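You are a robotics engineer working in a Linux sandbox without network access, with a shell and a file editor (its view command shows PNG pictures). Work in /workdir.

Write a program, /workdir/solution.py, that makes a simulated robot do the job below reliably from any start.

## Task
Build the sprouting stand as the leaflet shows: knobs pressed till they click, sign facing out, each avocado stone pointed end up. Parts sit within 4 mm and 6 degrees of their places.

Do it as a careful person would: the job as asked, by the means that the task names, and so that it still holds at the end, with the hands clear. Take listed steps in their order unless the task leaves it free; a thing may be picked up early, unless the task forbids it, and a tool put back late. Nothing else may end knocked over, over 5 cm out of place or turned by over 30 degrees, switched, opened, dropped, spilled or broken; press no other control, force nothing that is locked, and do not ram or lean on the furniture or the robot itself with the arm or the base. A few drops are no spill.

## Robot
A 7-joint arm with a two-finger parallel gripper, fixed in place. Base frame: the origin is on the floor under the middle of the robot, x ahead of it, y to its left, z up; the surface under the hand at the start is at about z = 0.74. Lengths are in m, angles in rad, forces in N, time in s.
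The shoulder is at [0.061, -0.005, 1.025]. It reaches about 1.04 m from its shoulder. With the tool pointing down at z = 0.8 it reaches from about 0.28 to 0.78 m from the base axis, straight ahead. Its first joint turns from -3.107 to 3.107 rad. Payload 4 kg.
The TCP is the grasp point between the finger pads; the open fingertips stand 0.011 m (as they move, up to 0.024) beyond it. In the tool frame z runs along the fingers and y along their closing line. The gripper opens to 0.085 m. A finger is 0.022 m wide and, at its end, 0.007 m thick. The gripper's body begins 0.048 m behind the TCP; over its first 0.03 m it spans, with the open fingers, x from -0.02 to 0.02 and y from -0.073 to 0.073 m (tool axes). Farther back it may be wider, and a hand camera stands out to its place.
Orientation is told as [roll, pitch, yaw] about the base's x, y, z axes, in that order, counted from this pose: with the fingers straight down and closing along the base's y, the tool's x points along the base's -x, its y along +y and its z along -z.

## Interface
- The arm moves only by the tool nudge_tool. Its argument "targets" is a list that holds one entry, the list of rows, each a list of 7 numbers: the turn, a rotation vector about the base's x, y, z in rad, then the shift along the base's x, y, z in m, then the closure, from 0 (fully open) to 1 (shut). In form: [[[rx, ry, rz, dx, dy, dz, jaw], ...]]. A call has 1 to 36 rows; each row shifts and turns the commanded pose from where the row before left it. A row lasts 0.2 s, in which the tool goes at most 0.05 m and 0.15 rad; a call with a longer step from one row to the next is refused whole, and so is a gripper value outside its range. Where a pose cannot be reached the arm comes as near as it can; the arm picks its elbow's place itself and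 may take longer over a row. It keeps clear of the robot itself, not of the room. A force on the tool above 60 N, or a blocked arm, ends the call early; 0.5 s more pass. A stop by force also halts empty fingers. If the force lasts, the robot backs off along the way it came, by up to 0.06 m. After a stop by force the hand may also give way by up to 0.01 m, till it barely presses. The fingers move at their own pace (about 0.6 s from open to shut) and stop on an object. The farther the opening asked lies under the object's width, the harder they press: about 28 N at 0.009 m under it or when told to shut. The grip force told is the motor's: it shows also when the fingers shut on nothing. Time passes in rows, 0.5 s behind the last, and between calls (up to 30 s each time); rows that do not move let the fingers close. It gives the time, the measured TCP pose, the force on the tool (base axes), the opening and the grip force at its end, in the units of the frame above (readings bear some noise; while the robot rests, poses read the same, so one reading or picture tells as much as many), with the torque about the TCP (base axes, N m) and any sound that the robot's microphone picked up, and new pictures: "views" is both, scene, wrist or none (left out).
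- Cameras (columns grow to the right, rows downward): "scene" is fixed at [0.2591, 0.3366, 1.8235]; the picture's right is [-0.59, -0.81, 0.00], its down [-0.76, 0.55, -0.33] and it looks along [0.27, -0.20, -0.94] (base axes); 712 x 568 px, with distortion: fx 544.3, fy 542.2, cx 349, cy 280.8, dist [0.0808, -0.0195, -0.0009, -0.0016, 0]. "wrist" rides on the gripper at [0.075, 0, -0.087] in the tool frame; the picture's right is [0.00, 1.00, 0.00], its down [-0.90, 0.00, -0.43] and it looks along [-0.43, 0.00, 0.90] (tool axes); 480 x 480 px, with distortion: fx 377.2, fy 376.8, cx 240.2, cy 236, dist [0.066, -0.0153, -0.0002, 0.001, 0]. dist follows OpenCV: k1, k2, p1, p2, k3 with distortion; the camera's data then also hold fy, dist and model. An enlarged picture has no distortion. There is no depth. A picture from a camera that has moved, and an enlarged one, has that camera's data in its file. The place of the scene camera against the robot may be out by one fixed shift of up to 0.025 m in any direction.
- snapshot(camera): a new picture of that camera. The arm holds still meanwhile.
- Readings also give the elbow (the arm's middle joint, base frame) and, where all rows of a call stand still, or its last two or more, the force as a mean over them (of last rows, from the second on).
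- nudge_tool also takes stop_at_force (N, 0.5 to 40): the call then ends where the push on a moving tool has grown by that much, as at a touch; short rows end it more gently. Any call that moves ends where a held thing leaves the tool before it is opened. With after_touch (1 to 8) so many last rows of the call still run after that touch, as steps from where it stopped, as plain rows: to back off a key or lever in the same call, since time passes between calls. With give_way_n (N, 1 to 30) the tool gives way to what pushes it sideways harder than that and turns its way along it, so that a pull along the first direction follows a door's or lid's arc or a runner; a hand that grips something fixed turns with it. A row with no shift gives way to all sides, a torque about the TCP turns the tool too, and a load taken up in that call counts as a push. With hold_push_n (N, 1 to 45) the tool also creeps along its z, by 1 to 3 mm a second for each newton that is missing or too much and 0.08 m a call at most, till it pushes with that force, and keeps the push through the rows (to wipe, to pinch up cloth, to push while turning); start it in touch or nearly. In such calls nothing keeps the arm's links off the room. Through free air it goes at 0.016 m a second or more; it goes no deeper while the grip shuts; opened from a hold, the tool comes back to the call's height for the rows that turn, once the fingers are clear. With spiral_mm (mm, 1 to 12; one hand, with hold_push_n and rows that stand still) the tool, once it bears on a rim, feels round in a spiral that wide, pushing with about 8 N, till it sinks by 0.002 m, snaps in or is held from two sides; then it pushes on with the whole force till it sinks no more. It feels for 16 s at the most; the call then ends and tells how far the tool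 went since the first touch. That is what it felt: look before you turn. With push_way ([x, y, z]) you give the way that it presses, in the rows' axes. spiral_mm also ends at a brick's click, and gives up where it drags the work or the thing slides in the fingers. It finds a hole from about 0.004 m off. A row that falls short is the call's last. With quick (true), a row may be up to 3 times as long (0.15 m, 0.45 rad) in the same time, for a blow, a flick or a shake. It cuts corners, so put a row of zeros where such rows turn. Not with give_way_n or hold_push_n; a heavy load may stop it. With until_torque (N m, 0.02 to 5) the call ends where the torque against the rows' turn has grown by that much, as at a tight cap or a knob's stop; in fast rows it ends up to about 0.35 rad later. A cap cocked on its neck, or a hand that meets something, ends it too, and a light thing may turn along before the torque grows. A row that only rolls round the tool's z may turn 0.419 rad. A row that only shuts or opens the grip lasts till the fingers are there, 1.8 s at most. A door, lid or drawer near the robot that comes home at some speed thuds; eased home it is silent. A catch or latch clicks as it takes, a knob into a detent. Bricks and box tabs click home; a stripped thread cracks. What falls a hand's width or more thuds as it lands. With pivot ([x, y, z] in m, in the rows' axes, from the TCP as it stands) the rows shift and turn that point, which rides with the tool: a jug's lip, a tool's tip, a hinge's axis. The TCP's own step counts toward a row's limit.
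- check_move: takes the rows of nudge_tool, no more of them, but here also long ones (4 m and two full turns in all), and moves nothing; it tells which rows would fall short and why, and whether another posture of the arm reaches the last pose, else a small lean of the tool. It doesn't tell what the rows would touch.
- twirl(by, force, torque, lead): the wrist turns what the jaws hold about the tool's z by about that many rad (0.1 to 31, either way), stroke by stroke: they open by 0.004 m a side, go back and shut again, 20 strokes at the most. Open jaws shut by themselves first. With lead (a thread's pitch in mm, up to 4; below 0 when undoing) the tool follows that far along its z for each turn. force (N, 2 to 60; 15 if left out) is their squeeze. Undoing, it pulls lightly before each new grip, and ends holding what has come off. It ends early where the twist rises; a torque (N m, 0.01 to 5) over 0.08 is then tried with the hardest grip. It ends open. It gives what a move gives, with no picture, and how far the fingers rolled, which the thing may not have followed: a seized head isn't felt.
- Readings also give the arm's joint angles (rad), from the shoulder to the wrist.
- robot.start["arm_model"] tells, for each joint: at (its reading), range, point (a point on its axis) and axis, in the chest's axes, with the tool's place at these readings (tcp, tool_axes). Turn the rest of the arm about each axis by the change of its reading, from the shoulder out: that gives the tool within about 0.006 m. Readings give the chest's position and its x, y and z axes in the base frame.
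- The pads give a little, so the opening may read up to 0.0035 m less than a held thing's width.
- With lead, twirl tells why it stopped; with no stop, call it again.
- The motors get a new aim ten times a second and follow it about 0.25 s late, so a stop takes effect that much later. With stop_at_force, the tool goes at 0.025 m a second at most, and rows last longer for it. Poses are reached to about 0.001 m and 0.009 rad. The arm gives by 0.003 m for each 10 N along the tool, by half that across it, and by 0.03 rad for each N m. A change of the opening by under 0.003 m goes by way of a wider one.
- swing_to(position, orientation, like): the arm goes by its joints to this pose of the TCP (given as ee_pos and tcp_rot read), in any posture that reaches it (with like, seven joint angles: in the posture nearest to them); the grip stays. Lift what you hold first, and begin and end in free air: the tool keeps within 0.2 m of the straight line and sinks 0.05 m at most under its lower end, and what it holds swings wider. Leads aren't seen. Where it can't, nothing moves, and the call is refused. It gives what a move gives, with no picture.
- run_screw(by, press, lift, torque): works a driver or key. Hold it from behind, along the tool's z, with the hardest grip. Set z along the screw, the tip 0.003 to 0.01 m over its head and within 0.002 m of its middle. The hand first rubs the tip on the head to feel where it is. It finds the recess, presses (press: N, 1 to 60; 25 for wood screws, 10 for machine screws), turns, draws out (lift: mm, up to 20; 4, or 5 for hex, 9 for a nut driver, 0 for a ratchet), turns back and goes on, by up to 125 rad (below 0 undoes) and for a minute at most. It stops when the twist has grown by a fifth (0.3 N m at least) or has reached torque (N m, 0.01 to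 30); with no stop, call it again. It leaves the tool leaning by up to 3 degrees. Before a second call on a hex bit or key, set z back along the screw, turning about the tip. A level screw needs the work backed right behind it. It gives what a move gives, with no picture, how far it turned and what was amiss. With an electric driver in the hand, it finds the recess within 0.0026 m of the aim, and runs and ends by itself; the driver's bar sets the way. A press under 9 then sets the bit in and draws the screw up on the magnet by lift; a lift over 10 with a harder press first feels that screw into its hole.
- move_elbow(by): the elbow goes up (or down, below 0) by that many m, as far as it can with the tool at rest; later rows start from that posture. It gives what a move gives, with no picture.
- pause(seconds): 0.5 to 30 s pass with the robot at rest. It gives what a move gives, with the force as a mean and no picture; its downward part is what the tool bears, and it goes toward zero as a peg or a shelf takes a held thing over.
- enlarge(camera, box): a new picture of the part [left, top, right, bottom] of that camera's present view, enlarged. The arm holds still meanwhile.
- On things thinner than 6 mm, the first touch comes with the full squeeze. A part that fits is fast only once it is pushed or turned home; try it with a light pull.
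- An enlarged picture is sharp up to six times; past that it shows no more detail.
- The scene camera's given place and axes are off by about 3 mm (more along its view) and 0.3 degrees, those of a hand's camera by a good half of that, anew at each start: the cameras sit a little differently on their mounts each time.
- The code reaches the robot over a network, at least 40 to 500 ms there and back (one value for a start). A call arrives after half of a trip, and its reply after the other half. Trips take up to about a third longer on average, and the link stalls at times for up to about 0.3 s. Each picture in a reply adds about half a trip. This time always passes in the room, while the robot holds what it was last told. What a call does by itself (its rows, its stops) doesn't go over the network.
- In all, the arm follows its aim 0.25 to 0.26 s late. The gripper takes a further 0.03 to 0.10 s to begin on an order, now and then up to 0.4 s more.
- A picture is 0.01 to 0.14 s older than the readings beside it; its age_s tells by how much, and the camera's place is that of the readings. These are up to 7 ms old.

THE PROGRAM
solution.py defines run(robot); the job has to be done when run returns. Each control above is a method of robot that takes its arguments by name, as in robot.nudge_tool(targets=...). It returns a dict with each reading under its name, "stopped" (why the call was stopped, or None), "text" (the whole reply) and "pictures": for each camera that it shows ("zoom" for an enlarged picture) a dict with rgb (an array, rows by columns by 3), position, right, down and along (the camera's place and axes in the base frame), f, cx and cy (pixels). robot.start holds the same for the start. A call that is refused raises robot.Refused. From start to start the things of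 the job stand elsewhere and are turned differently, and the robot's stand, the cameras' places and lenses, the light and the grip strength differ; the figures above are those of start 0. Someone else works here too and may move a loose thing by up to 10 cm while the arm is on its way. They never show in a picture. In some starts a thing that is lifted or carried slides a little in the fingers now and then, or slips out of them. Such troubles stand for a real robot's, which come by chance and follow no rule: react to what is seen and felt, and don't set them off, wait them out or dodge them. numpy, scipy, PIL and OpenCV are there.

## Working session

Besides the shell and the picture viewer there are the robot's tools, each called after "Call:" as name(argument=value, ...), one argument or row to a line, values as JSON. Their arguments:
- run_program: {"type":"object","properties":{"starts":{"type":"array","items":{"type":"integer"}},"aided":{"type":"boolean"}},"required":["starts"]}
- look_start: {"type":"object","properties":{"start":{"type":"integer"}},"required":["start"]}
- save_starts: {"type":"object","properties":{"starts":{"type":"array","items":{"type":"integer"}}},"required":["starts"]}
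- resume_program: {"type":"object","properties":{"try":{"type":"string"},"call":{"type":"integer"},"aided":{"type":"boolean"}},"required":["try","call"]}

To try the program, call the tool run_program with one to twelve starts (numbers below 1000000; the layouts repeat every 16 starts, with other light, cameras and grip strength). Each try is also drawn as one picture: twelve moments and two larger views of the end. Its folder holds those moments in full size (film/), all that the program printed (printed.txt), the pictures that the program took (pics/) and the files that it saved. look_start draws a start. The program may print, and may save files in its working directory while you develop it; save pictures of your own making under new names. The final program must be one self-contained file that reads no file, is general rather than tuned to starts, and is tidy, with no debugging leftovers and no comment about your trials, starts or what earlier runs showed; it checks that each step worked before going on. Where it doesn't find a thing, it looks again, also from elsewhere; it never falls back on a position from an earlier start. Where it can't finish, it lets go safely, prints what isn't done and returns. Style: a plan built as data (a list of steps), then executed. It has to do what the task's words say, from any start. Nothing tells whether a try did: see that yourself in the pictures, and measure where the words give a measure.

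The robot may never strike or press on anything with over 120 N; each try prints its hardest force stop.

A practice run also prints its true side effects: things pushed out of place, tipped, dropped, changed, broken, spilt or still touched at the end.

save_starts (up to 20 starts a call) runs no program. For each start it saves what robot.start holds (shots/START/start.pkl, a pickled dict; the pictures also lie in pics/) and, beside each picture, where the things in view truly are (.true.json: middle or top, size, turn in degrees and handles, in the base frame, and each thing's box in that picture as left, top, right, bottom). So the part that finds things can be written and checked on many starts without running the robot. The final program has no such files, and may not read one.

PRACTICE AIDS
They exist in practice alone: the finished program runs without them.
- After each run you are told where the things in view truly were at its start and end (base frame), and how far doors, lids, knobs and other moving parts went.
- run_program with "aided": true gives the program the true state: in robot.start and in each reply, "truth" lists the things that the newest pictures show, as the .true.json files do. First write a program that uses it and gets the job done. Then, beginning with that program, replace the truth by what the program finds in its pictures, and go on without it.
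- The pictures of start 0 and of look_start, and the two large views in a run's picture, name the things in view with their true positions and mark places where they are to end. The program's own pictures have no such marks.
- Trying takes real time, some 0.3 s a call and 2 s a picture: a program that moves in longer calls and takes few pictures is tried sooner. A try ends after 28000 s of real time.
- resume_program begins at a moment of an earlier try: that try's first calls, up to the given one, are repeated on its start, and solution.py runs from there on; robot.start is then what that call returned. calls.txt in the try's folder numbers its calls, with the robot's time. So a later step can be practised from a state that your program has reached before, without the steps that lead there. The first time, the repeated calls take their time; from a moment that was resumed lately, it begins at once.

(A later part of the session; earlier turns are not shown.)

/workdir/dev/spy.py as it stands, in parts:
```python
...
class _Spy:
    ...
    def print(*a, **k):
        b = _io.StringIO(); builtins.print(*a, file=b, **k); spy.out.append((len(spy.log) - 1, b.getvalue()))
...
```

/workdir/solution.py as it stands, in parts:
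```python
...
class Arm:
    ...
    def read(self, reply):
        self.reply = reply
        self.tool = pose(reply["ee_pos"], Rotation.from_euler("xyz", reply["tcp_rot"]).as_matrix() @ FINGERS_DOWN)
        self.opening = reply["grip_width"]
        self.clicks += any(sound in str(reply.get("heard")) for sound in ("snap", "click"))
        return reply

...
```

Call:
run_program(
  starts=[16,17,18,19,20,21,22,23,24,25,26,27],
  aided=true,
)

```text
start 16: the program ran to its end; ended at 1200 s after 533 calls; force stops 0; side effects: none; picture: runs/032_start16/film.png
truly, at the start (base frame, m): slotted oak base middle [0.396, 0.079, 0.755], turned -1.0 degrees; end board middle [0.606, 0.478, 0.79], turned 0.0 degrees; end board middle [0.656, 0.478, 0.79], turned 0.0 degrees; chalk sign middle [0.554, 0.478, 0.774], turned -90.0 degrees; holed deck middle [0.611, 0.192, 0.751], turned -86.0 degrees; clear beaker middle [0.475, -0.039, 0.786], turned -83.0 degrees; sprouting collar middle [0.554, -0.099, 0.75], turned -90.0 degrees; avocado stone middle [0.5, 0.378, 0.767], turned -92.0 degrees; clear beaker middle [0.571, -0.029, 0.786], turned -94.0 degrees; sprouting collar middle [0.651, -0.145, 0.75], turned -63.0 degrees; avocado stone middle [0.566, 0.376, 0.767], turned -92.0 degrees; clear beaker middle [0.7, -0.039, 0.786], turned 88.0 degrees; sprouting collar middle [0.78, -0.144, 0.75], turned 32.0 degrees; avocado stone middle [0.715, 0.371, 0.763], turned -7.0 degrees; wooden knob middle [0.338, -0.044, 0.75], turned -61.0 degrees; wooden knob middle [0.478, 0.268, 0.75], turned -72.0 degrees
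truly, at the end (base frame, m): slotted oak base middle [0.396, 0.08, 0.755], turned -1.0 degrees; end board middle [0.516, 0.085, 0.797], turned -1.0 degrees; end board middle [0.276, 0.09, 0.797], turned 179.0 degrees; chalk sign middle [0.396, 0.039, 0.781], turned -1.0 degrees; holed deck middle [0.395, 0.087, 0.826], turned -1.0 degrees; clear beaker middle [0.475, -0.039, 0.786], turned -83.0 degrees; sprouting collar middle [0.554, -0.099, 0.75], turned -90.0 degrees; clear beaker middle [0.571, -0.029, 0.786], turned -94.0 degrees; sprouting collar middle [0.651, -0.145, 0.75], turned -63.0 degrees; avocado stone middle [0.566, 0.376, 0.767], turned -92.0 degrees; clear beaker middle [0.7, -0.039, 0.786], turned 88.0 degrees; sprouting collar middle [0.78, -0.144, 0.75], turned 32.0 degrees; avocado stone middle [0.715, 0.371, 0.763], turned -7.0 degrees; wooden knob middle [0.338, -0.044, 0.75], turned -61.0 degrees; thumb nut middle [0.46, -0.17, 0.748], turned -90.0 degrees; thumb nut middle [0.52, -0.17, 0.748], turned -90.0 degrees
The stand is built. 244 MB

start 17: the program ran to its end; ended at 786 s after 347 calls; force stops 0; side effects: none; picture: runs/032_start17/film.png
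truly, at the start (base frame, m): slotted oak base middle [0.467, 0.155, 0.755], turned -167.0 degrees; end board middle [0.608, 0.428, 0.79], turned -2.0 degrees; end board middle [0.658, 0.426, 0.79], turned -2.0 degrees; chalk sign middle [0.556, 0.429, 0.774], turned -92.0 degrees; holed deck middle [0.735, 0.127, 0.758], turned -89.0 degrees; clear beaker middle [0.384, -0.034, 0.786], turned 111.0 degrees; sprouting collar middle [0.592, -0.14, 0.75], turned -88.0 degrees; avocado stone middle [0.47, 0.306, 0.763], turned -53.0 degrees; clear beaker middle [0.598, -0.031, 0.786], turned -57.0 degrees; sprouting collar middle [0.741, -0.2, 0.75], turned -167.0 degrees; avocado stone middle [0.629, 0.321, 0.767], turned -86.0 degrees; clear beaker middle [0.702, -0.085, 0.786], turned 14.0 degrees; sprouting collar middle [0.884, -0.178, 0.75], turned -32.0 degrees; avocado stone middle [0.748, 0.392, 0.763], turned -84.0 degrees; wooden knob middle [0.508, -0.017, 0.75], turned 116.0 degrees; wooden knob middle [0.451, 0.013, 0.75], turned -99.0 degrees
truly, at the end (base frame, m): slotted oak base middle [0.467, 0.155, 0.755], turned -167.0 degrees; end board middle [0.585, 0.175, 0.797], turned 13.0 degrees; end board middle [0.352, 0.12, 0.797], turned -167.0 degrees; chalk sign middle [0.458, 0.195, 0.781], turned -167.0 degrees; holed deck middle [0.469, 0.148, 0.826], turned 13.0 degrees; clear beaker middle [0.384, -0.034, 0.786], turned 111.0 degrees; sprouting collar middle [0.592, -0.14, 0.75], turned -88.0 degrees; avocado stone middle [0.47, 0.306, 0.763], turned -53.0 degrees; clear beaker middle [0.598, -0.031, 0.786], turned -57.0 degrees; sprouting collar middle [0.741, -0.2, 0.75], turned -167.0 degrees; avocado stone middle [0.629, 0.321,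 0.767], turned -86.0 degrees; clear beaker middle [0.702, -0.085, 0.786], turned 14.0 degrees; sprouting collar middle [0.884, -0.178, 0.75], turned -32.0 degrees; wooden knob middle [0.508, -0.017, 0.75], turned 116.0 degrees; wooden knob middle [0.451, 0.013, 0.75], turned -99.0 degrees; deck rest middle [0.735, 0.127, 0.747], turned -89.0 degrees
The stand is built. 217 MB

start 18: the program ran to its end; ended at 804 s after 361 calls; force stops 0; side effects: none; picture: runs/032_start18/film.png
truly, at the start (base frame, m): slotted oak base middle [0.553, 0.291, 0.755], turned -92.0 degrees; end board middle [0.459, 0.61, 0.79], turned -33.0 degrees; end board middle [0.501, 0.583, 0.79], turned -33.0 degrees; chalk sign middle [0.416, 0.639, 0.774], turned -123.0 degrees; holed deck middle [0.677, 0.287, 0.758], turned -95.0 degrees; clear beaker middle [0.329, 0.155, 0.786], turned 172.0 degrees; sprouting collar middle [0.405, 0.273, 0.75], turned -6.0 degrees; avocado stone middle [0.394, 0.46, 0.763], turned 6.0 degrees; clear beaker middle [0.708, 0.081, 0.786], turned -72.0 degrees; sprouting collar middle [0.604, 0.066, 0.75], turned -13.0 degrees; avocado stone middle [0.57, 0.48, 0.767], turned -90.0 degrees; clear beaker middle [0.437, 0.068, 0.786], turned 130.0 degrees; sprouting collar middle [0.598, -0.029, 0.75], turned 75.0 degrees; avocado stone middle [0.699, 0.597, 0.763], turned -2.0 degrees; wooden knob middle [0.42, 0.394, 0.75], turned -136.0 degrees; wooden knob middle [0.513, 0.07, 0.75], turned -174.0 degrees
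truly, at the end (base frame, m): slotted oak base middle [0.553, 0.291, 0.755], turned -92.0 degrees; end board middle [0.566, 0.411, 0.797], turned -92.0 degrees; end board middle [0.557, 0.171, 0.797], turned -92.0 degrees; chalk sign middle [0.512, 0.293, 0.781], turned -92.0 degrees; holed deck middle [0.562, 0.292, 0.826], turned -92.0 degrees; clear beaker middle [0.329, 0.155, 0.786], turned 172.0 degrees; sprouting collar middle [0.405, 0.273, 0.75], turned -6.0 degrees; avocado stone middle [0.394, 0.46, 0.763], turned 6.0 degrees; clear beaker middle [0.708, 0.081, 0.786], turned -72.0 degrees; sprouting collar middle [0.604, 0.066, 0.75], turned -13.0 degrees; avocado stone middle [0.57, 0.48, 0.767], turned -90.0 degrees; clear beaker middle [0.437, 0.068, 0.786], turned 130.0 degrees; sprouting collar middle [0.598, -0.029, 0.75], turned 75.0 degrees; avocado stone middle [0.699, 0.597, 0.763], turned -2.0 degrees; wooden knob middle [0.42, 0.394, 0.75], turned -136.0 degrees; wooden knob middle [0.513, 0.07, 0.75], turned -174.0 degrees
The stand is built. 219 MB

start 19: the program ran to its end; ended at 793 s after 368 calls; force stops 0; side effects: none; picture: runs/032_start19/film.png
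truly, at the start (base frame, m): slotted oak base middle [0.49, 0.185, 0.755], turned -135.0 degrees; end board middle [0.561, 0.52, 0.79], turned 1.0 degrees; end board middle [0.611, 0.521, 0.79], turned 1.0 degrees; chalk sign middle [0.509, 0.518, 0.774], turned -89.0 degrees; holed deck middle [0.701, 0.108, 0.758], turned -96.0 degrees; clear beaker middle [0.62, -0.098, 0.786], turned 153.0 degrees; sprouting collar middle [0.539, -0.065, 0.75], turned 157.0 degrees; avocado stone middle [0.331, 0.368, 0.763], turned 8.0 degrees; clear beaker middle [0.808, -0.187, 0.786], turned -37.0 degrees; sprouting collar middle [0.337, -0.023, 0.75], turned -2.0 degrees; avocado stone middle [0.639, 0.402, 0.767], turned -77.0 degrees; clear beaker middle [0.768, -0.069, 0.786], turned 87.0 degrees; sprouting collar middle [0.685, -0.172, 0.75], turned -88.0 degrees; avocado stone middle [0.694, 0.542, 0.763], turned -44.0 degrees; wooden knob middle [0.3, 0.095, 0.75], turned 98.0 degrees; wooden knob middle [0.431, -0.003, 0.75], turned 55.0 degrees
truly, at the end (base frame, m): slotted oak base middle [0.49, 0.185, 0.755], turned -135.0 degrees; end board middle [0.58, 0.265, 0.797], turned 45.0 degrees; end board middle [0.411, 0.094, 0.797], turned -135.0 degrees; chalk sign middle [0.46, 0.214, 0.781], turned -134.0 degrees; holed deck middle [0.496, 0.18, 0.826], turned 45.0 degrees; clear beaker middle [0.62, -0.098, 0.786], turned 153.0 degrees; sprouting collar middle [0.539, -0.065, 0.75], turned 157.0 degrees; avocado stone middle [0.331, 0.368, 0.763], turned 8.0 degrees; clear beaker middle [0.808, -0.187, 0.786], turned -37.0 degrees; sprouting collar middle [0.337, -0.023, 0.75], turned -2.0 degrees; avocado stone middle [0.639, 0.402, 0.767], turned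 -77.0 degrees; clear beaker middle [0.768, -0.069, 0.786], turned 87.0 degrees; sprouting collar middle [0.685, -0.172, 0.75], turned -88.0 degrees; avocado stone middle [0.694, 0.542, 0.763], turned -44.0 degrees; wooden knob middle [0.3, 0.095, 0.75], turned 98.0 degrees; wooden knob middle [0.431, -0.003, 0.75], turned 55.0 degrees
The stand is built. 220 MB

start 20: the program ran to its end; ended at 1460 s after 640 calls; force stops 0; side effects: none; picture: runs/032_start20/film.png
truly, at the start (base frame, m): slotted oak base middle [0.415, 0.165, 0.755], turned -60.0 degrees; end board middle [0.558, 0.523, 0.79], turned 14.0 degrees; end board middle [0.607, 0.535, 0.79], turned 14.0 degrees; chalk sign middle [0.508, 0.51, 0.774], turned -76.0 degrees; holed deck middle [0.685, 0.175, 0.758], turned -90.0 degrees; clear beaker middle [0.533, -0.096, 0.786], turned 142.0 degrees; sprouting collar middle [0.9, -0.074, 0.75], turned 103.0 degrees; avocado stone middle [0.467, 0.38, 0.767], turned -93.0 degrees; clear beaker middle [0.619, -0.016, 0.786], turned -55.0 degrees; sprouting collar middle [0.715, -0.044, 0.75], turned 94.0 degrees; avocado stone middle [0.533, 0.376, 0.767], turned -93.0 degrees; clear beaker middle [0.74, -0.214, 0.786], turned 87.0 degrees; sprouting collar middle [0.578, 0.117, 0.75], turned 93.0 degrees; avocado stone middle [0.669, 0.387, 0.763], turned 46.0 degrees; wooden knob middle [0.319, -0.068, 0.75], turned -135.0 degrees; wooden knob middle [0.535, -0.017, 0.75], turned 5.0 degrees
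truly, at the end (base frame, m): slotted oak base middle [0.415, 0.165, 0.755], turned -60.0 degrees; end board middle [0.363, 0.273, 0.797], turned 120.0 degrees; chalk sign middle [0.535, 0.503, 0.758], turned -75.0 degrees; holed deck middle [0.685, 0.175, 0.758], turned -90.0 degrees; clear beaker middle [0.533, -0.096, 0.786], turned 142.0 degrees; sprouting collar middle [0.9, -0.074, 0.75], turned 103.0 degrees; avocado stone middle [0.467, 0.38, 0.767], turned -93.0 degrees; clear beaker middle [0.619, -0.016, 0.786], turned -55.0 degrees; sprouting collar middle [0.715, -0.044, 0.75], turned 94.0 degrees; avocado stone middle [0.533, 0.376, 0.767], turned -93.0 degrees; clear beaker middle [0.74, -0.214, 0.786], turned 87.0 degrees; avocado stone middle [0.669, 0.387, 0.763], turned 46.0 degrees; wooden knob middle [0.319, -0.068, 0.75], turned -135.0 degrees; stone rack middle [0.533, 0.376, 0.746], turned -93.0 degrees; slotted parts rest middle [0.556, 0.522, 0.748], turned -76.0 degrees; deck rest middle [0.685, 0.175, 0.747], turned -90.0 degrees
Not done: sign, deck 223 MB

start 21: the program ran to its end; ended at 1666 s after 555 calls; force stops 0; side effects: none; picture: runs/032_start21/film.png
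truly, at the start (base frame, m): slotted oak base middle [0.469, 0.234, 0.755], turned -165.0 degrees; end board middle [0.566, 0.537, 0.79], turned -21.0 degrees; end board middle [0.612, 0.518, 0.79], turned -21.0 degrees; chalk sign middle [0.518, 0.556, 0.774], turned -111.0 degrees; holed deck middle [0.694, 0.192, 0.758], turned -92.0 degrees; clear beaker middle [0.548, 0.008, 0.786], turned 66.0 degrees; sprouting collar middle [0.536, -0.081, 0.75], turned -11.0 degrees; avocado stone middle [0.482, 0.412, 0.767], turned -89.0 degrees; clear beaker middle [0.379, 0.062, 0.786], turned -3.0 degrees; sprouting collar middle [0.645, -0.03, 0.75], turned -24.0 degrees; avocado stone middle [0.548, 0.413, 0.767], turned -89.0 degrees; clear beaker middle [0.495, 0.077, 0.786], turned 95.0 degrees; sprouting collar middle [0.724, -0.148, 0.75], turned 114.0 degrees; avocado stone middle [0.708, 0.45, 0.763], turned -171.0 degrees; wooden knob middle [0.46, 0.005, 0.75], turned 89.0 degrees; wooden knob middle [0.381, -0.113, 0.75], turned -178.0 degrees
truly, at the end (base frame, m): slotted oak base middle [0.469, 0.234, 0.755], turned -165.0 degrees; end board middle [0.588, 0.256, 0.797], turned 14.0 degrees; end board middle [0.504, 0.197, 0.798], turned 8.0 degrees; chalk sign middle [0.518, 0.556, 0.774], turned -111.0 degrees; holed deck middle [0.694, 0.192, 0.758], turned -92.0 degrees; clear beaker middle [0.548, 0.008, 0.786], turned 66.0 degrees; sprouting collar middle [0.536, -0.081, 0.75], turned -11.0 degrees; avocado stone middle [0.482, 0.412, 0.767], turned -89.0 degrees; clear beaker middle [0.379, 0.062, 0.786], turned -3.0 degrees; sprouting collar middle [0.645, -0.03, 0.75], turned -24.0 degrees; clear beaker middle [0.495, 0.077, 0.786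], turned 95.0 degrees; sprouting collar middle [0.724, -0.148, 0.75], turned 114.0 degrees; wooden knob middle [0.46, 0.005, 0.75], turned 89.0 degrees; wooden knob middle [0.381, -0.113, 0.75], turned -178.0 degrees; deck rest middle [0.694, 0.192, 0.747], turned -92.0 degrees; sprouting stand leaflet middle [0.854, 0.167, 0.873], turned -91.0 degrees
Not done: right end board, sign, deck 284 MB

start 22: the program ran to its end; ended at 800 s after 384 calls; force stops 0; side effects: none; picture: runs/032_start22/film.png
truly, at the start (base frame, m): slotted oak base middle [0.392, 0.225, 0.755], turned -171.0 degrees; end board middle [0.445, 0.52, 0.79], turned 25.0 degrees; end board middle [0.49, 0.541, 0.79], turned 25.0 degrees; chalk sign middle [0.398, 0.498, 0.774], turned -65.0 degrees; holed deck middle [0.685, 0.156, 0.758], turned -87.0 degrees; clear beaker middle [0.761, -0.199, 0.786], turned -164.0 degrees; sprouting collar middle [0.516, -0.097, 0.75], turned -163.0 degrees; avocado stone middle [0.489, 0.393, 0.767], turned -88.0 degrees; clear beaker middle [0.68, -0.172, 0.786], turned -171.0 degrees; sprouting collar middle [0.388, 0.096, 0.75], turned -104.0 degrees; avocado stone middle [0.555, 0.395, 0.767], turned -88.0 degrees; clear beaker middle [0.67, -0.07, 0.786], turned -101.0 degrees; sprouting collar middle [0.748, -0.109, 0.75], turned 0.0 degrees; avocado stone middle [0.706, 0.392, 0.763], turned -13.0 degrees; wooden knob middle [0.605, -0.002, 0.75], turned 179.0 degrees; wooden knob middle [0.569, 0.254, 0.75], turned -7.0 degrees
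truly, at the end (base frame, m): slotted oak base middle [0.345, 0.184, 0.755], turned -172.0 degrees; end board middle [0.227, 0.158, 0.797], turned 8.0 degrees; chalk sign middle [0.339, 0.224, 0.781], turned -172.0 degrees; holed deck middle [0.346, 0.175, 0.826], turned 9.0 degrees; clear beaker middle [0.761, -0.199, 0.786], turned -164.0 degrees; sprouting collar middle [0.516, -0.097, 0.75], turned -163.0 degrees; avocado stone middle [0.489, 0.393, 0.767], turned -88.0 degrees; clear beaker middle [0.68, -0.172, 0.786], turned -171.0 degrees; sprouting collar middle [0.388, 0.096, 0.75], turned -104.0 degrees; avocado stone middle [0.555, 0.395, 0.767], turned -88.0 degrees; clear beaker middle [0.67, -0.07, 0.786], turned -101.0 degrees; sprouting collar middle [0.748, -0.109, 0.75], turned 0.0 degrees; avocado stone middle [0.706, 0.392, 0.763], turned -13.0 degrees; wooden knob middle [0.605, -0.002, 0.75], turned 179.0 degrees; wooden knob middle [0.58, 0.263, 0.75], turned -6.0 degrees; stone rack middle [0.555, 0.395, 0.746], turned -88.0 degrees
The stand is built. 218 MB

start 23: the program ran to its end; ended at 670 s after 294 calls; force stops 0; side effects: none; picture: runs/032_start23/film.png
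truly, at the start (base frame, m): slotted oak base middle [0.522, 0.295, 0.755], turned -91.0 degrees; end board middle [0.461, 0.606, 0.79], turned -2.0 degrees; end board middle [0.511, 0.604, 0.79], turned -2.0 degrees; chalk sign middle [0.409, 0.608, 0.774], turned -92.0 degrees; holed deck middle [0.709, 0.354, 0.757], turned -92.0 degrees; clear beaker middle [0.366, 0.349, 0.786], turned 163.0 degrees; sprouting collar middle [0.591, -0.033, 0.75], turned -89.0 degrees; avocado stone middle [0.418, 0.479, 0.767], turned -88.0 degrees; clear beaker middle [0.706, 0.05, 0.786], turned -98.0 degrees; sprouting collar middle [0.58, 0.076, 0.75], turned -40.0 degrees; avocado stone middle [0.484, 0.481, 0.767], turned -88.0 degrees; clear beaker middle [0.843, -0.02, 0.786], turned 35.0 degrees; sprouting collar middle [0.462, 0.068, 0.75], turned 4.0 degrees; avocado stone middle [0.656, 0.623, 0.763], turned -50.0 degrees; wooden knob middle [0.42, 0.149, 0.75], turned -6.0 degrees; wooden knob middle [0.376, 0.087, 0.75], turned -94.0 degrees
truly, at the end (base frame, m): slotted oak base middle [0.522, 0.295, 0.755], turned -91.0 degrees; end board middle [0.533, 0.415, 0.797], turned 89.0 degrees; end board middle [0.528, 0.174, 0.797], turned 89.0 degrees; chalk sign middle [0.48, 0.295, 0.781], turned -91.0 degrees; holed deck middle [0.53, 0.295, 0.826], turned -91.0 degrees; clear beaker middle [0.366, 0.349, 0.786], turned 163.0 degrees; sprouting collar middle [0.591, -0.033, 0.75], turned -89.0 degrees; avocado stone middle [0.418, 0.479, 0.767], turned -88.0 degrees; clear beaker middle [0.706, 0.05, 0.786], turned -98.0 degrees; sprouting collar middle [0.58, 0.076, 0.75], turned -40.0 degrees; avocado stone middle [0.484, 0.481, 0.767], turned -88.0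 degrees; sprouting collar middle [0.462, 0.068, 0.75], turned 4.0 degrees; avocado stone middle [0.656, 0.623, 0.763], turned -50.0 degrees; wooden knob middle [0.42, 0.149, 0.75], turned -6.0 degrees; wooden knob middle [0.376, 0.087, 0.75], turned -94.0 degrees; deck rest middle [0.688, 0.275, 0.747], turned -91.0 degrees
The stand is built. 214 MB

start 24: the program ran to its end; ended at 1154 s after 419 calls; force stops 0; side effects: none; picture: runs/032_start24/film.png
truly, at the start (base frame, m): slotted oak base middle [0.56, 0.287, 0.755], turned -91.0 degrees; end board middle [0.472, 0.62, 0.79], turned 13.0 degrees; end board middle [0.521, 0.631, 0.79], turned 13.0 degrees; chalk sign middle [0.421, 0.608, 0.774], turned -77.0 degrees; holed deck middle [0.714, 0.239, 0.752], turned -98.0 degrees; clear beaker middle [0.533, 0.053, 0.786], turned -179.0 degrees; sprouting collar middle [0.461, 0.0, 0.75], turned 108.0 degrees; avocado stone middle [0.484, 0.486, 0.767], turned -94.0 degrees; clear beaker middle [0.632, 0.024, 0.786], turned 115.0 degrees; sprouting collar middle [0.658, -0.062, 0.75], turned 28.0 degrees; avocado stone middle [0.55, 0.481, 0.767], turned -94.0 degrees; clear beaker middle [0.459, 0.109, 0.786], turned 0.0 degrees; sprouting collar middle [0.76, -0.079, 0.75], turned 32.0 degrees; avocado stone middle [0.632, 0.59, 0.763], turned -49.0 degrees; wooden knob middle [0.447, 0.281, 0.75], turned -70.0 degrees; wooden knob middle [0.47, 0.164, 0.75], turned -163.0 degrees
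truly, at the end (base frame, m): slotted oak base middle [0.56, 0.287, 0.755], turned -91.0 degrees; end board middle [0.579, 0.479, 0.775], turned 21.0 degrees; end board middle [0.57, 0.407, 0.797], turned 90.0 degrees; chalk sign middle [0.421, 0.608, 0.774], turned -77.0 degrees; holed deck middle [0.714, 0.239, 0.752], turned -98.0 degrees; clear beaker middle [0.533, 0.053, 0.786], turned -179.0 degrees; sprouting collar middle [0.461, 0.0, 0.75], turned 108.0 degrees; avocado stone middle [0.484, 0.486, 0.767], turned -94.0 degrees; clear beaker middle [0.632, 0.024, 0.786], turned 115.0 degrees; sprouting collar middle [0.658, -0.062, 0.75], turned 28.0 degrees; avocado stone middle [0.549, 0.481, 0.767], turned -94.0 degrees; clear beaker middle [0.459, 0.109, 0.786], turned 0.0 degrees; sprouting collar middle [0.76, -0.079, 0.75], turned 32.0 degrees; avocado stone middle [0.632, 0.59, 0.763], turned -49.0 degrees; wooden knob middle [0.447, 0.281, 0.75], turned -70.0 degrees; wooden knob middle [0.47, 0.164, 0.75], turned -163.0 degrees
Not done: right end board, sign, deck 234 MB

start 25: the program ran to its end; ended at 1193 s after 586 calls; force stops 0; side effects: none; picture: runs/032_start25/film.png
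truly, at the start (base frame, m): slotted oak base middle [0.435, 0.129, 0.755], turned -8.0 degrees; end board middle [0.6, 0.487, 0.79], turned 5.0 degrees; end board middle [0.65, 0.492, 0.79], turned 5.0 degrees; chalk sign middle [0.549, 0.482, 0.774], turned -85.0 degrees; holed deck middle [0.706, 0.176, 0.757], turned -84.0 degrees; clear beaker middle [0.318, -0.081, 0.786], turned 179.0 degrees; sprouting collar middle [0.682, -0.079, 0.75], turned 12.0 degrees; avocado stone middle [0.331, 0.362, 0.763], turned 60.0 degrees; clear beaker middle [0.673, -0.166, 0.786], turned 57.0 degrees; sprouting collar middle [0.477, -0.029, 0.75], turned -115.0 degrees; avocado stone middle [0.541, 0.311, 0.767], turned -121.0 degrees; clear beaker middle [0.377, -0.009, 0.786], turned -168.0 degrees; sprouting collar middle [0.875, -0.115, 0.75], turned 115.0 degrees; avocado stone middle [0.725, 0.451, 0.763], turned -82.0 degrees; wooden knob middle [0.607, -0.073, 0.75], turned -37.0 degrees; wooden knob middle [0.375, -0.065, 0.75], turned 0.0 degrees
truly, at the end (base frame, m): slotted oak base middle [0.435, 0.129, 0.755], turned -8.0 degrees; end board middle [0.317, 0.154, 0.797], turned 172.0 degrees; end board middle [0.555, 0.119, 0.797], turned 172.0 degrees; chalk sign middle [0.48, 0.212, 0.742], turned -12.0 degrees; holed deck middle [0.706, 0.176, 0.757], turned -84.0 degrees; clear beaker middle [0.318, -0.081, 0.786], turned 179.0 degrees; sprouting collar middle [0.682, -0.079, 0.75], turned 12.0 degrees; avocado stone middle [0.331, 0.362, 0.763], turned 60.0 degrees; clear beaker middle [0.673, -0.166, 0.786], turned 57.0 degrees; sprouting collar middle [0.477, -0.029, 0.75], turned -115.0 degrees; avocado stone middle [0.541, 0.311, 0.767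], turned -121.0 degrees; clear beaker middle [0.377, -0.009, 0.786], turned -168.0 degrees; sprouting collar middle [0.875, -0.115, 0.75], turned 115.0 degrees; avocado stone middle [0.725, 0.451, 0.763], turned -82.0 degrees; wooden knob middle [0.607, -0.073, 0.75], turned -37.0 degrees; wooden knob middle [0.375, -0.065, 0.75], turned 0.0 degrees
Not done: sign, deck 221 MB

start 26: the program ran to its end; ended at 862 s after 410 calls; force stops 0; side effects: none; picture: runs/032_start26/film.png
truly, at the start (base frame, m): slotted oak base middle [0.541, 0.239, 0.755], turned -90.0 degrees; end board middle [0.469, 0.579, 0.79], turned -3.0 degrees; end board middle [0.519, 0.576, 0.79], turned -3.0 degrees; chalk sign middle [0.417, 0.582, 0.774], turned -93.0 degrees; holed deck middle [0.674, 0.236, 0.758], turned 90.0 degrees; clear beaker middle [0.723, 0.037, 0.786], turned 55.0 degrees; sprouting collar middle [0.835, -0.052, 0.75], turned 112.0 degrees; avocado stone middle [0.388, 0.42, 0.763], turned 159.0 degrees; clear beaker middle [0.591, -0.096, 0.786], turned -32.0 degrees; sprouting collar middle [0.404, 0.171, 0.75], turned -71.0 degrees; avocado stone middle [0.57, 0.43, 0.767], turned -90.0 degrees; clear beaker middle [0.569, 0.0, 0.786], turned -31.0 degrees; sprouting collar middle [0.701, -0.075, 0.75], turned 72.0 degrees; avocado stone middle [0.723, 0.491, 0.763], turned 160.0 degrees; wooden knob middle [0.445, 0.311, 0.75], turned 87.0 degrees; wooden knob middle [0.398, -0.013, 0.75], turned -127.0 degrees
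truly, at the end (base frame, m): slotted oak base middle [0.541, 0.239, 0.755], turned -90.0 degrees; end board middle [0.549, 0.359, 0.797], turned 90.0 degrees; end board middle [0.55, 0.119, 0.797], turned 90.0 degrees; chalk sign middle [0.501, 0.238, 0.781], turned -90.0 degrees; holed deck middle [0.549, 0.24, 0.826], turned -90.0 degrees; clear beaker middle [0.723, 0.037, 0.786], turned 55.0 degrees; sprouting collar middle [0.835, -0.052, 0.75], turned 112.0 degrees; avocado stone middle [0.388, 0.42, 0.763], turned 159.0 degrees; clear beaker middle [0.591, -0.096, 0.786], turned -32.0 degrees; sprouting collar middle [0.404, 0.171, 0.75], turned -71.0 degrees; avocado stone middle [0.57, 0.43, 0.767], turned -90.0 degrees; clear beaker middle [0.569, 0.0, 0.786], turned -31.0 degrees; sprouting collar middle [0.701, -0.075, 0.75], turned 72.0 degrees; avocado stone middle [0.723, 0.491, 0.763], turned 160.0 degrees; wooden knob middle [0.445, 0.311, 0.75], turned 87.0 degrees; wooden knob middle [0.398, -0.013, 0.75], turned -127.0 degrees
The stand is built. 219 MB

start 27: the program ran to its end; ended at 566 s after 298 calls; force stops 0; side effects: none; picture: runs/032_start27/film.png
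truly, at the start (base frame, m): slotted oak base middle [0.429, 0.197, 0.755], turned -16.0 degrees; end board middle [0.47, 0.581, 0.79], turned 23.0 degrees; end board middle [0.516, 0.601, 0.79], turned 23.0 degrees; chalk sign middle [0.422, 0.56, 0.774], turned -67.0 degrees; holed deck middle [0.68, 0.241, 0.758], turned -85.0 degrees; clear beaker middle [0.874, -0.087, 0.786], turned 74.0 degrees; sprouting collar middle [0.481, -0.042, 0.75], turned -98.0 degrees; avocado stone middle [0.341, 0.389, 0.763], turned 57.0 degrees; clear beaker middle [0.635, 0.036, 0.786], turned -81.0 degrees; sprouting collar middle [0.606, -0.101, 0.75], turned -58.0 degrees; avocado stone middle [0.6, 0.421, 0.767], turned -92.0 degrees; clear beaker middle [0.57, 0.04, 0.786], turned 87.0 degrees; sprouting collar middle [0.716, -0.04, 0.75], turned -57.0 degrees; avocado stone middle [0.698, 0.548, 0.763], turned -47.0 degrees; wooden knob middle [0.404, 0.009, 0.75], turned -174.0 degrees; wooden knob middle [0.452, 0.043, 0.75], turned 156.0 degrees
truly, at the end (base frame, m): slotted oak base middle [0.429, 0.197, 0.755], turned -16.0 degrees; end board middle [0.315, 0.236, 0.797], turned -16.0 degrees; chalk sign middle [0.417, 0.158, 0.781], turned -16.0 degrees; holed deck middle [0.43, 0.205, 0.826], turned 164.0 degrees; clear beaker middle [0.874, -0.087, 0.786], turned 74.0 degrees; sprouting collar middle [0.481, -0.042, 0.75], turned -98.0 degrees; avocado stone middle [0.341, 0.389, 0.763], turned 57.0 degrees; clear beaker middle [0.635, 0.036, 0.786], turned -81.0 degrees; sprouting collar middle [0.606, -0.101, 0.75], turned -58.0 degrees; avocado stone middle [0.6, 0.421, 0.767], turned -92.0 degrees; clear beaker middle [0.57, 0.04, 0.786], turned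 87.0 degrees; sprouting collar middle [0.716, -0.04, 0.75], turned -57.0 degrees; avocado stone middle [0.698, 0.548, 0.763], turned -47.0 degrees; wooden knob middle [0.404, 0.009, 0.75], turned -174.0 degrees; wooden knob middle [0.452, 0.043, 0.75], turned 156.0 degrees; deck rest middle [0.678, 0.24, 0.747], turned -85.0 degrees
The stand is built. 215 MB
```

```bash
cd /workdir; for s in 20 21 24 25; do echo == $s; grep -vE "support|survey \[|review|find_all|relocate base|free_hand|aim_at" runs/032_start$s/out.txt | awk '/DEVDROP/{n=NR} {l[NR]=$0} END{for(i=n;i<=NR&&i<n+26;i++) print l[i]}' | cut -c1-175; done; python - <<'E'
from PIL import Image
import glob
W=Image.new('RGB',(1600,800))
for i,s in enumerate((20,21,24,25)):
    im=Image.open(f'runs/032_start{s}/film.png'); print(im.size)
    f=sorted(glob.glob(f'runs/032_start{s}/film/*')); print(f[-4:])
E
```

```text
== 20
[147] DEVDROP 2 3
[148] sign: the part left the fingers
[176]    search sign 0 0.17@558,-349,773t0 0.17@539,-365,773t0 0.13@506,494,773t0 0.13@559,-366,773t0 0.13@552,-387,773t0 1.0s
[176] examine sign(380.4,146.2,798.8 y-59.6 t2.9) False
[187]    search sign 0  0.0s
[187]    search sign 1  0.0s
[187]    search sign 2  0.1s
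[187] examine sign(380.4,144.0,783.7 y-60.4 t2.7) False
[199]    search sign 0  0.0s
[199]    search sign 1  0.0s
[199]    search sign 2  0.2s
[199] examine sign(380.7,145.5,792.3 y-62.2 t2.5) False
[211]    search sign 0  0.0s
[211]    search sign 1  0.0s
[211]    search sign 2  0.1s
[211]    search sign 1 0.43@534,503,759t90 0.26@532,-380,769t9 0.24@549,-350,777t20 0.24@559,-345,776t3 0.23@509,489,783t14 2.1s
[211] examine sign(533.8,502.7,758.7 y106.2 t90.0) False
[219]    search sign 0 0.10@528,494,773t0 0.10@516,480,773t0 0.08@520,478,773t0 0.07@544,498,773t0 0.05@512,497,773t0 0.7s
[219]    search sign 1 0.59@535,503,757t90 0.30@548,495,756t92 0.27@543,517,757t89 0.20@539,486,757t87 0.11@511,497,769t2 1.7s
[219]    search sign 2 0.52@535,503,757t89 0.36@535,503,761t93 0.26@532,503,765t89 0.25@532,507,767t87 0.22@529,502,761t76 3.1s
[219]   read_sign sign(535.0,503.5,757.3 y-75.2 t90.1) [v213 v216 v219] -> 0.96 sign(535.0,503.5,757.3 y-75.2 t89.9) 0.1s
[219] work_on sign
[219] sign: found no way to take hold of it
[248]    search sign 0 0.25@555,-380,773t0 0.22@559,-350,773t0 0.17@572,-374,773t0 0.16@536,-372,773t0 0.14@547,-347,773t0 0.9s
[248] examine sign(379.5,146.7,802.5 y-61.2 t3.6) False
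[259]    search sign 0  0.0s
== 21
[132] DEVDROP 7 8
[133] right end board: the part left the fingers
[161]    search board 0 0.19@608,516,790t0 0.18@557,513,790t0 2.9s
[161]    search board 1 0.25@504,508,801t2 0.24@341,191,817t22 0.23@607,510,786t9 0.19@543,513,814t5 0.18@561,485,794t28 20.4s
[161]    search board 2 0.42@515,207,787t161 0.33@575,533,755t120 0.30@568,508,810t166 0.26@527,523,756t96 0.25@563,530,801t163 76.5s
[161] examine board(515.5,207.0,787.5 y-171.4 t160.8) False
[167]    search board 0 0.06@500,176,790t0 1.2s
[167]    search board 1 0.20@504,201,816t1 0.15@498,215,812t1 5.3s
[167]    search board 2 0.35@491,213,781t167 0.28@508,219,799t88 12.3s
[167] examine board(354.4,194.7,798.3 y-165.3 t3.4) False
[175]    search board 0  1.1s
[175]    search board 1 0.11@380,188,773t88 0.07@380,160,808t25 4.8s
[175]    search board 2 0.19@383,177,796t83 0.18@380,204,770t102 0.10@341,200,780t90 10.2s
[175] examine board(574.8,532.6,754.6 y-6.6 t119.7) False
[184]    search board 0 0.14@556,516,790t0 1.7s
[184]    search board 1 0.26@596,520,759t87 0.10@588,540,773t92 5.3s
[184]    search board 2 0.31@604,505,766t128 0.18@580,556,757t104 0.17@594,524,756t105 0.15@588,544,769t109 0.14@581,517,765t85 12.7s
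[184] examine board(568.1,508.0,809.5 y-21.5 t165.7) False
[193]    search board 0  1.6s
[193]    search board 1 0.26@581,528,758t98 0.22@597,534,770t89 0.18@555,509,791t28 0.14@558,488,807t28 0.12@555,528,792t25 5.0s
[193]    search board 2 0.27@569,526,771t92 0.26@553,533,782t90 0.16@595,523,768t56 0.13@562,515,789t89 0.12@535,534,762t92 11.0s
[217]    search board 0 0.16@565,536,790t0 0.08@612,518,790t0 4.8s
[217]    search board 1 0.17@563,530,786t12 0.16@580,523,756t92 0.11@609,503,789t29 30.9s
[217]    search board 2 0.35@516,215,784t162 0.27@337,228,787t162 0.25@597,495,756t106 0.21@591,541,759t103 0.19@504,548,778t89 112.1s
[217] examine board(336.7,227.5,787.5 y14.6 t162.4) False
[223]    search board 0 0.14@333,198,790t0 1.0s
== 24
[69] DEVDROP 5 6
[70] left end board: the part left the fingers
[99]    search board 0 0.28@489,-380,790t0 0.28@491,-346,790t0 0.25@429,597,790t0 0.23@473,620,790t0 0.14@589,498,790t0 3.2s
[99]    search board 1 0.36@593,481,745t91 0.34@513,628,810t4 0.31@490,650,758t89 0.25@475,608,792t18 0.21@581,479,779t96 21.1s
[99]    search board 2 0.60@579,478,775t90 0.29@467,617,778t162 0.27@508,627,765t70 0.25@417,612,773t87 0.20@504,625,795t41 61.2s
[99] examine board(579.1,478.4,774.6 y-158.6 t89.8) False
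[109]    search board 0 0.10@569,505,790t0 0.10@589,453,790t0 0.10@589,482,790t0 0.08@588,469,790t0 1.0s
[109]    search board 1 0.25@593,478,743t91 0.16@574,500,747t91 0.14@592,477,759t96 0.11@572,469,792t25 3.0s
[109]    search board 2 0.54@580,478,773t90 0.31@567,474,766t91 0.25@573,485,767t90 0.19@585,454,759t89 6.4s
[109] work_on left end board
[109] pick_up Move(0.9 board(521.1,630.1,789.7 y13.0 t0.0) w55.8 lean26)
[113]   relocate board(521.1,630.1,789.7 y13.0 t0.0) [v113] [] -> True board(520.9,630.8,789.7 y12.5 t0.0) 0.0s
[119] insert left end board [-120.    8.   12.]
[132]   inspect board(569.7,406.9,796.7 y-90.5 t0.2) left end board -> None board(570.0,407.3,796.5 y-90.5 t0.2) 0.1s
[132] work_on right end board
[132] right end board: found no way to take hold of it
[160]    search board 0 0.23@429,596,790t0 0.20@471,620,790t0 0.16@589,498,790t0 4.2s
[160]    search board 1 0.25@495,594,757t101 0.24@472,620,792t2 0.21@512,628,806t2 0.21@582,479,781t90 0.18@566,402,813t1 34.5s
[160]    search board 2 0.56@579,478,775t90 0.32@467,617,777t162 0.31@569,492,774t38 0.29@418,617,783t92 0.27@444,648,798t22 102.8s
[160] examine board(579.2,477.8,775.1 y-159.0 t90.1) False
[167]    search board 0 0.12@554,500,790t0 0.11@593,449,790t0 0.09@597,473,790t0 0.09@573,457,790t0 1.4s
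[167]    search board 1 0.29@608,456,747t90 0.16@565,492,800t3 0.15@593,488,744t89 0.14@597,484,759t90 0.14@569,497,784t2 4.6s
[167]    search board 2 0.62@579,479,775t90 0.35@588,476,761t94 0.18@587,486,781t125 0.17@596,461,771t57 0.12@559,489,780t34 8.8s
[167] work_on right end board
[167] right end board: found no way to take hold of it
[196]    search board 0 0.22@423,623,790t0 0.15@469,619,790t0 0.14@515,629,790t0 0.13@590,494,790t0 4.4s
== 25
[213] DEVDROP 11 12
[214] sign: the part left the fingers
[242]    search sign 0 0.23@648,-414,774t0 0.21@573,-373,774t0 0.21@529,-374,774t0 0.17@597,-374,774t0 0.11@582,-366,774t0 1.4s
[242]    search sign 1 0.59@463,126,771t92 0.33@468,112,773t90 0.30@480,118,771t88 0.29@478,131,772t93 0.21@450,122,775t94 3.1s
[242] examine sign(463.3,126.4,771.4 y-26.7 t92.0) False
[251]    search sign 0  0.8s
[251]    search sign 1 0.69@463,126,771t90 0.33@443,136,771t90 0.32@478,131,771t90 0.29@449,122,771t90 0.28@469,112,770t91 2.0s
[251]    search sign 2 0.22@446,125,783t88 0.22@462,126,778t76 0.21@452,141,783t98 0.21@460,130,781t70 0.20@463,116,783t91 4.8s
[251]   read_sign sign(462.8,126.4,771.3 y-26.3 t90.2) [v244 v247 v251] -> 0.00 sign(462.8,126.4,771.3 y153.7 t89.8) 0.1s
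[251] work_on sign
[251] pick_up Move(8.5 sign(462.8,126.4,771.3 y153.7 t89.8) w58 lean0r0.0x-26)
[254]   relocate sign(462.8,126.4,771.3 y153.7 t89.8) [v254] [] -> True sign(463.7,126.1,771.3 y153.6 t89.8) 0.0s
[261] set_down [440.1 430.5 742.1]
[262] sign: the part left the fingers
[290]    search sign 0 0.18@531,-375,774t0 0.13@433,391,774t0 0.12@393,407,774t0 0.12@417,408,774t0 0.10@376,386,774t0 2.3s
[290] examine sign(427.7,89.5,788.1 y-8.5 t1.4) False
[297]    search sign 0  0.0s
[297]    search sign 1  0.0s
[297]    search sign 2  0.2s
[297]    search sign 1 0.55@420,393,742t90 0.33@407,378,742t91 0.32@435,394,742t91 0.29@419,408,742t89 0.27@436,411,741t89 6.4s
[297] examine sign(419.6,392.6,741.9 y-131.8 t89.7) False
[305]    search sign 0 0.10@433,404,774t0 0.09@418,382,774t0 0.09@435,368,774t0 0.08@434,388,774t0 0.07@388,388,774t0 1.4s
[305]    search sign 1 0.57@419,392,742t90 0.31@435,393,742t91 0.30@420,377,742t89 0.27@404,376,742t91 0.26@418,408,742t89 3.0s
[305]    search sign 2 0.31@418,392,746t82 0.21@422,392,752t93 0.20@413,400,765t142 0.19@410,380,772t90 0.19@404,389,754t89 6.9s
[305]   read_sign sign(419.0,392.4,741.5 y-131.8 t89.5) [v300 v303 v305] -> 0.00  0.1s
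[305] work_on sign
(1280, 1000)
['runs/032_start20/film/08_864s.png', 'runs/032_start20/film/09_1069s.png', 'runs/032_start20/film/10_1252s.png', 'runs/032_start20/film/11_1460s.png']
(1280, 1000)
['runs/032_start21/film/08_1054s.png', 'runs/032_start21/film/09_1239s.png', 'runs/032_start21/film/10_1458s.png', 'runs/032_start21/film/11_1666s.png']
(1280, 1000)
['runs/032_start24/film/08_641s.png', 'runs/032_start24/film/09_814s.png', 'runs/032_start24/film/10_1078s.png', 'runs/032_start24/film/11_1154s.png']
(1280, 1000)
['runs/032_start25/film/08_737s.png', 'runs/032_start25/film/09_909s.png', 'runs/032_start25/film/10_1066s.png', 'runs/032_start25/film/11_1193s.png']
```

```bash
cd /workdir && cat dev/mk.sh && dev/mk.sh final && wc -l solution.py src/*.py && python -c "import ast;ast.parse(open('solution.py').read())" && grep -n "open(\|pickle\|truth\|debug\|TODO" solution.py
```

```text
#!/bin/bash
cd /workdir
if [ "$1" = final ]; then cat src/*.py > solution.py; else cat src/*.py dev/trace.py "$@" dev/spy.py > solution.py; fi
python -m py_compile solution.py && wc -l solution.py
2002 solution.py
  2002 solution.py
   105 src/a_base.py
   170 src/b_arm.py
   155 src/c_shapes.py
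   146 src/d_view.py
   165 src/e_fit.py
   155 src/f_find.py
   173 src/g_world.py
   235 src/h_grasp.py
    65 src/i_pilot.py
   345 src/j_eyes.py
   288 src/k_build.py
  4004 total
```

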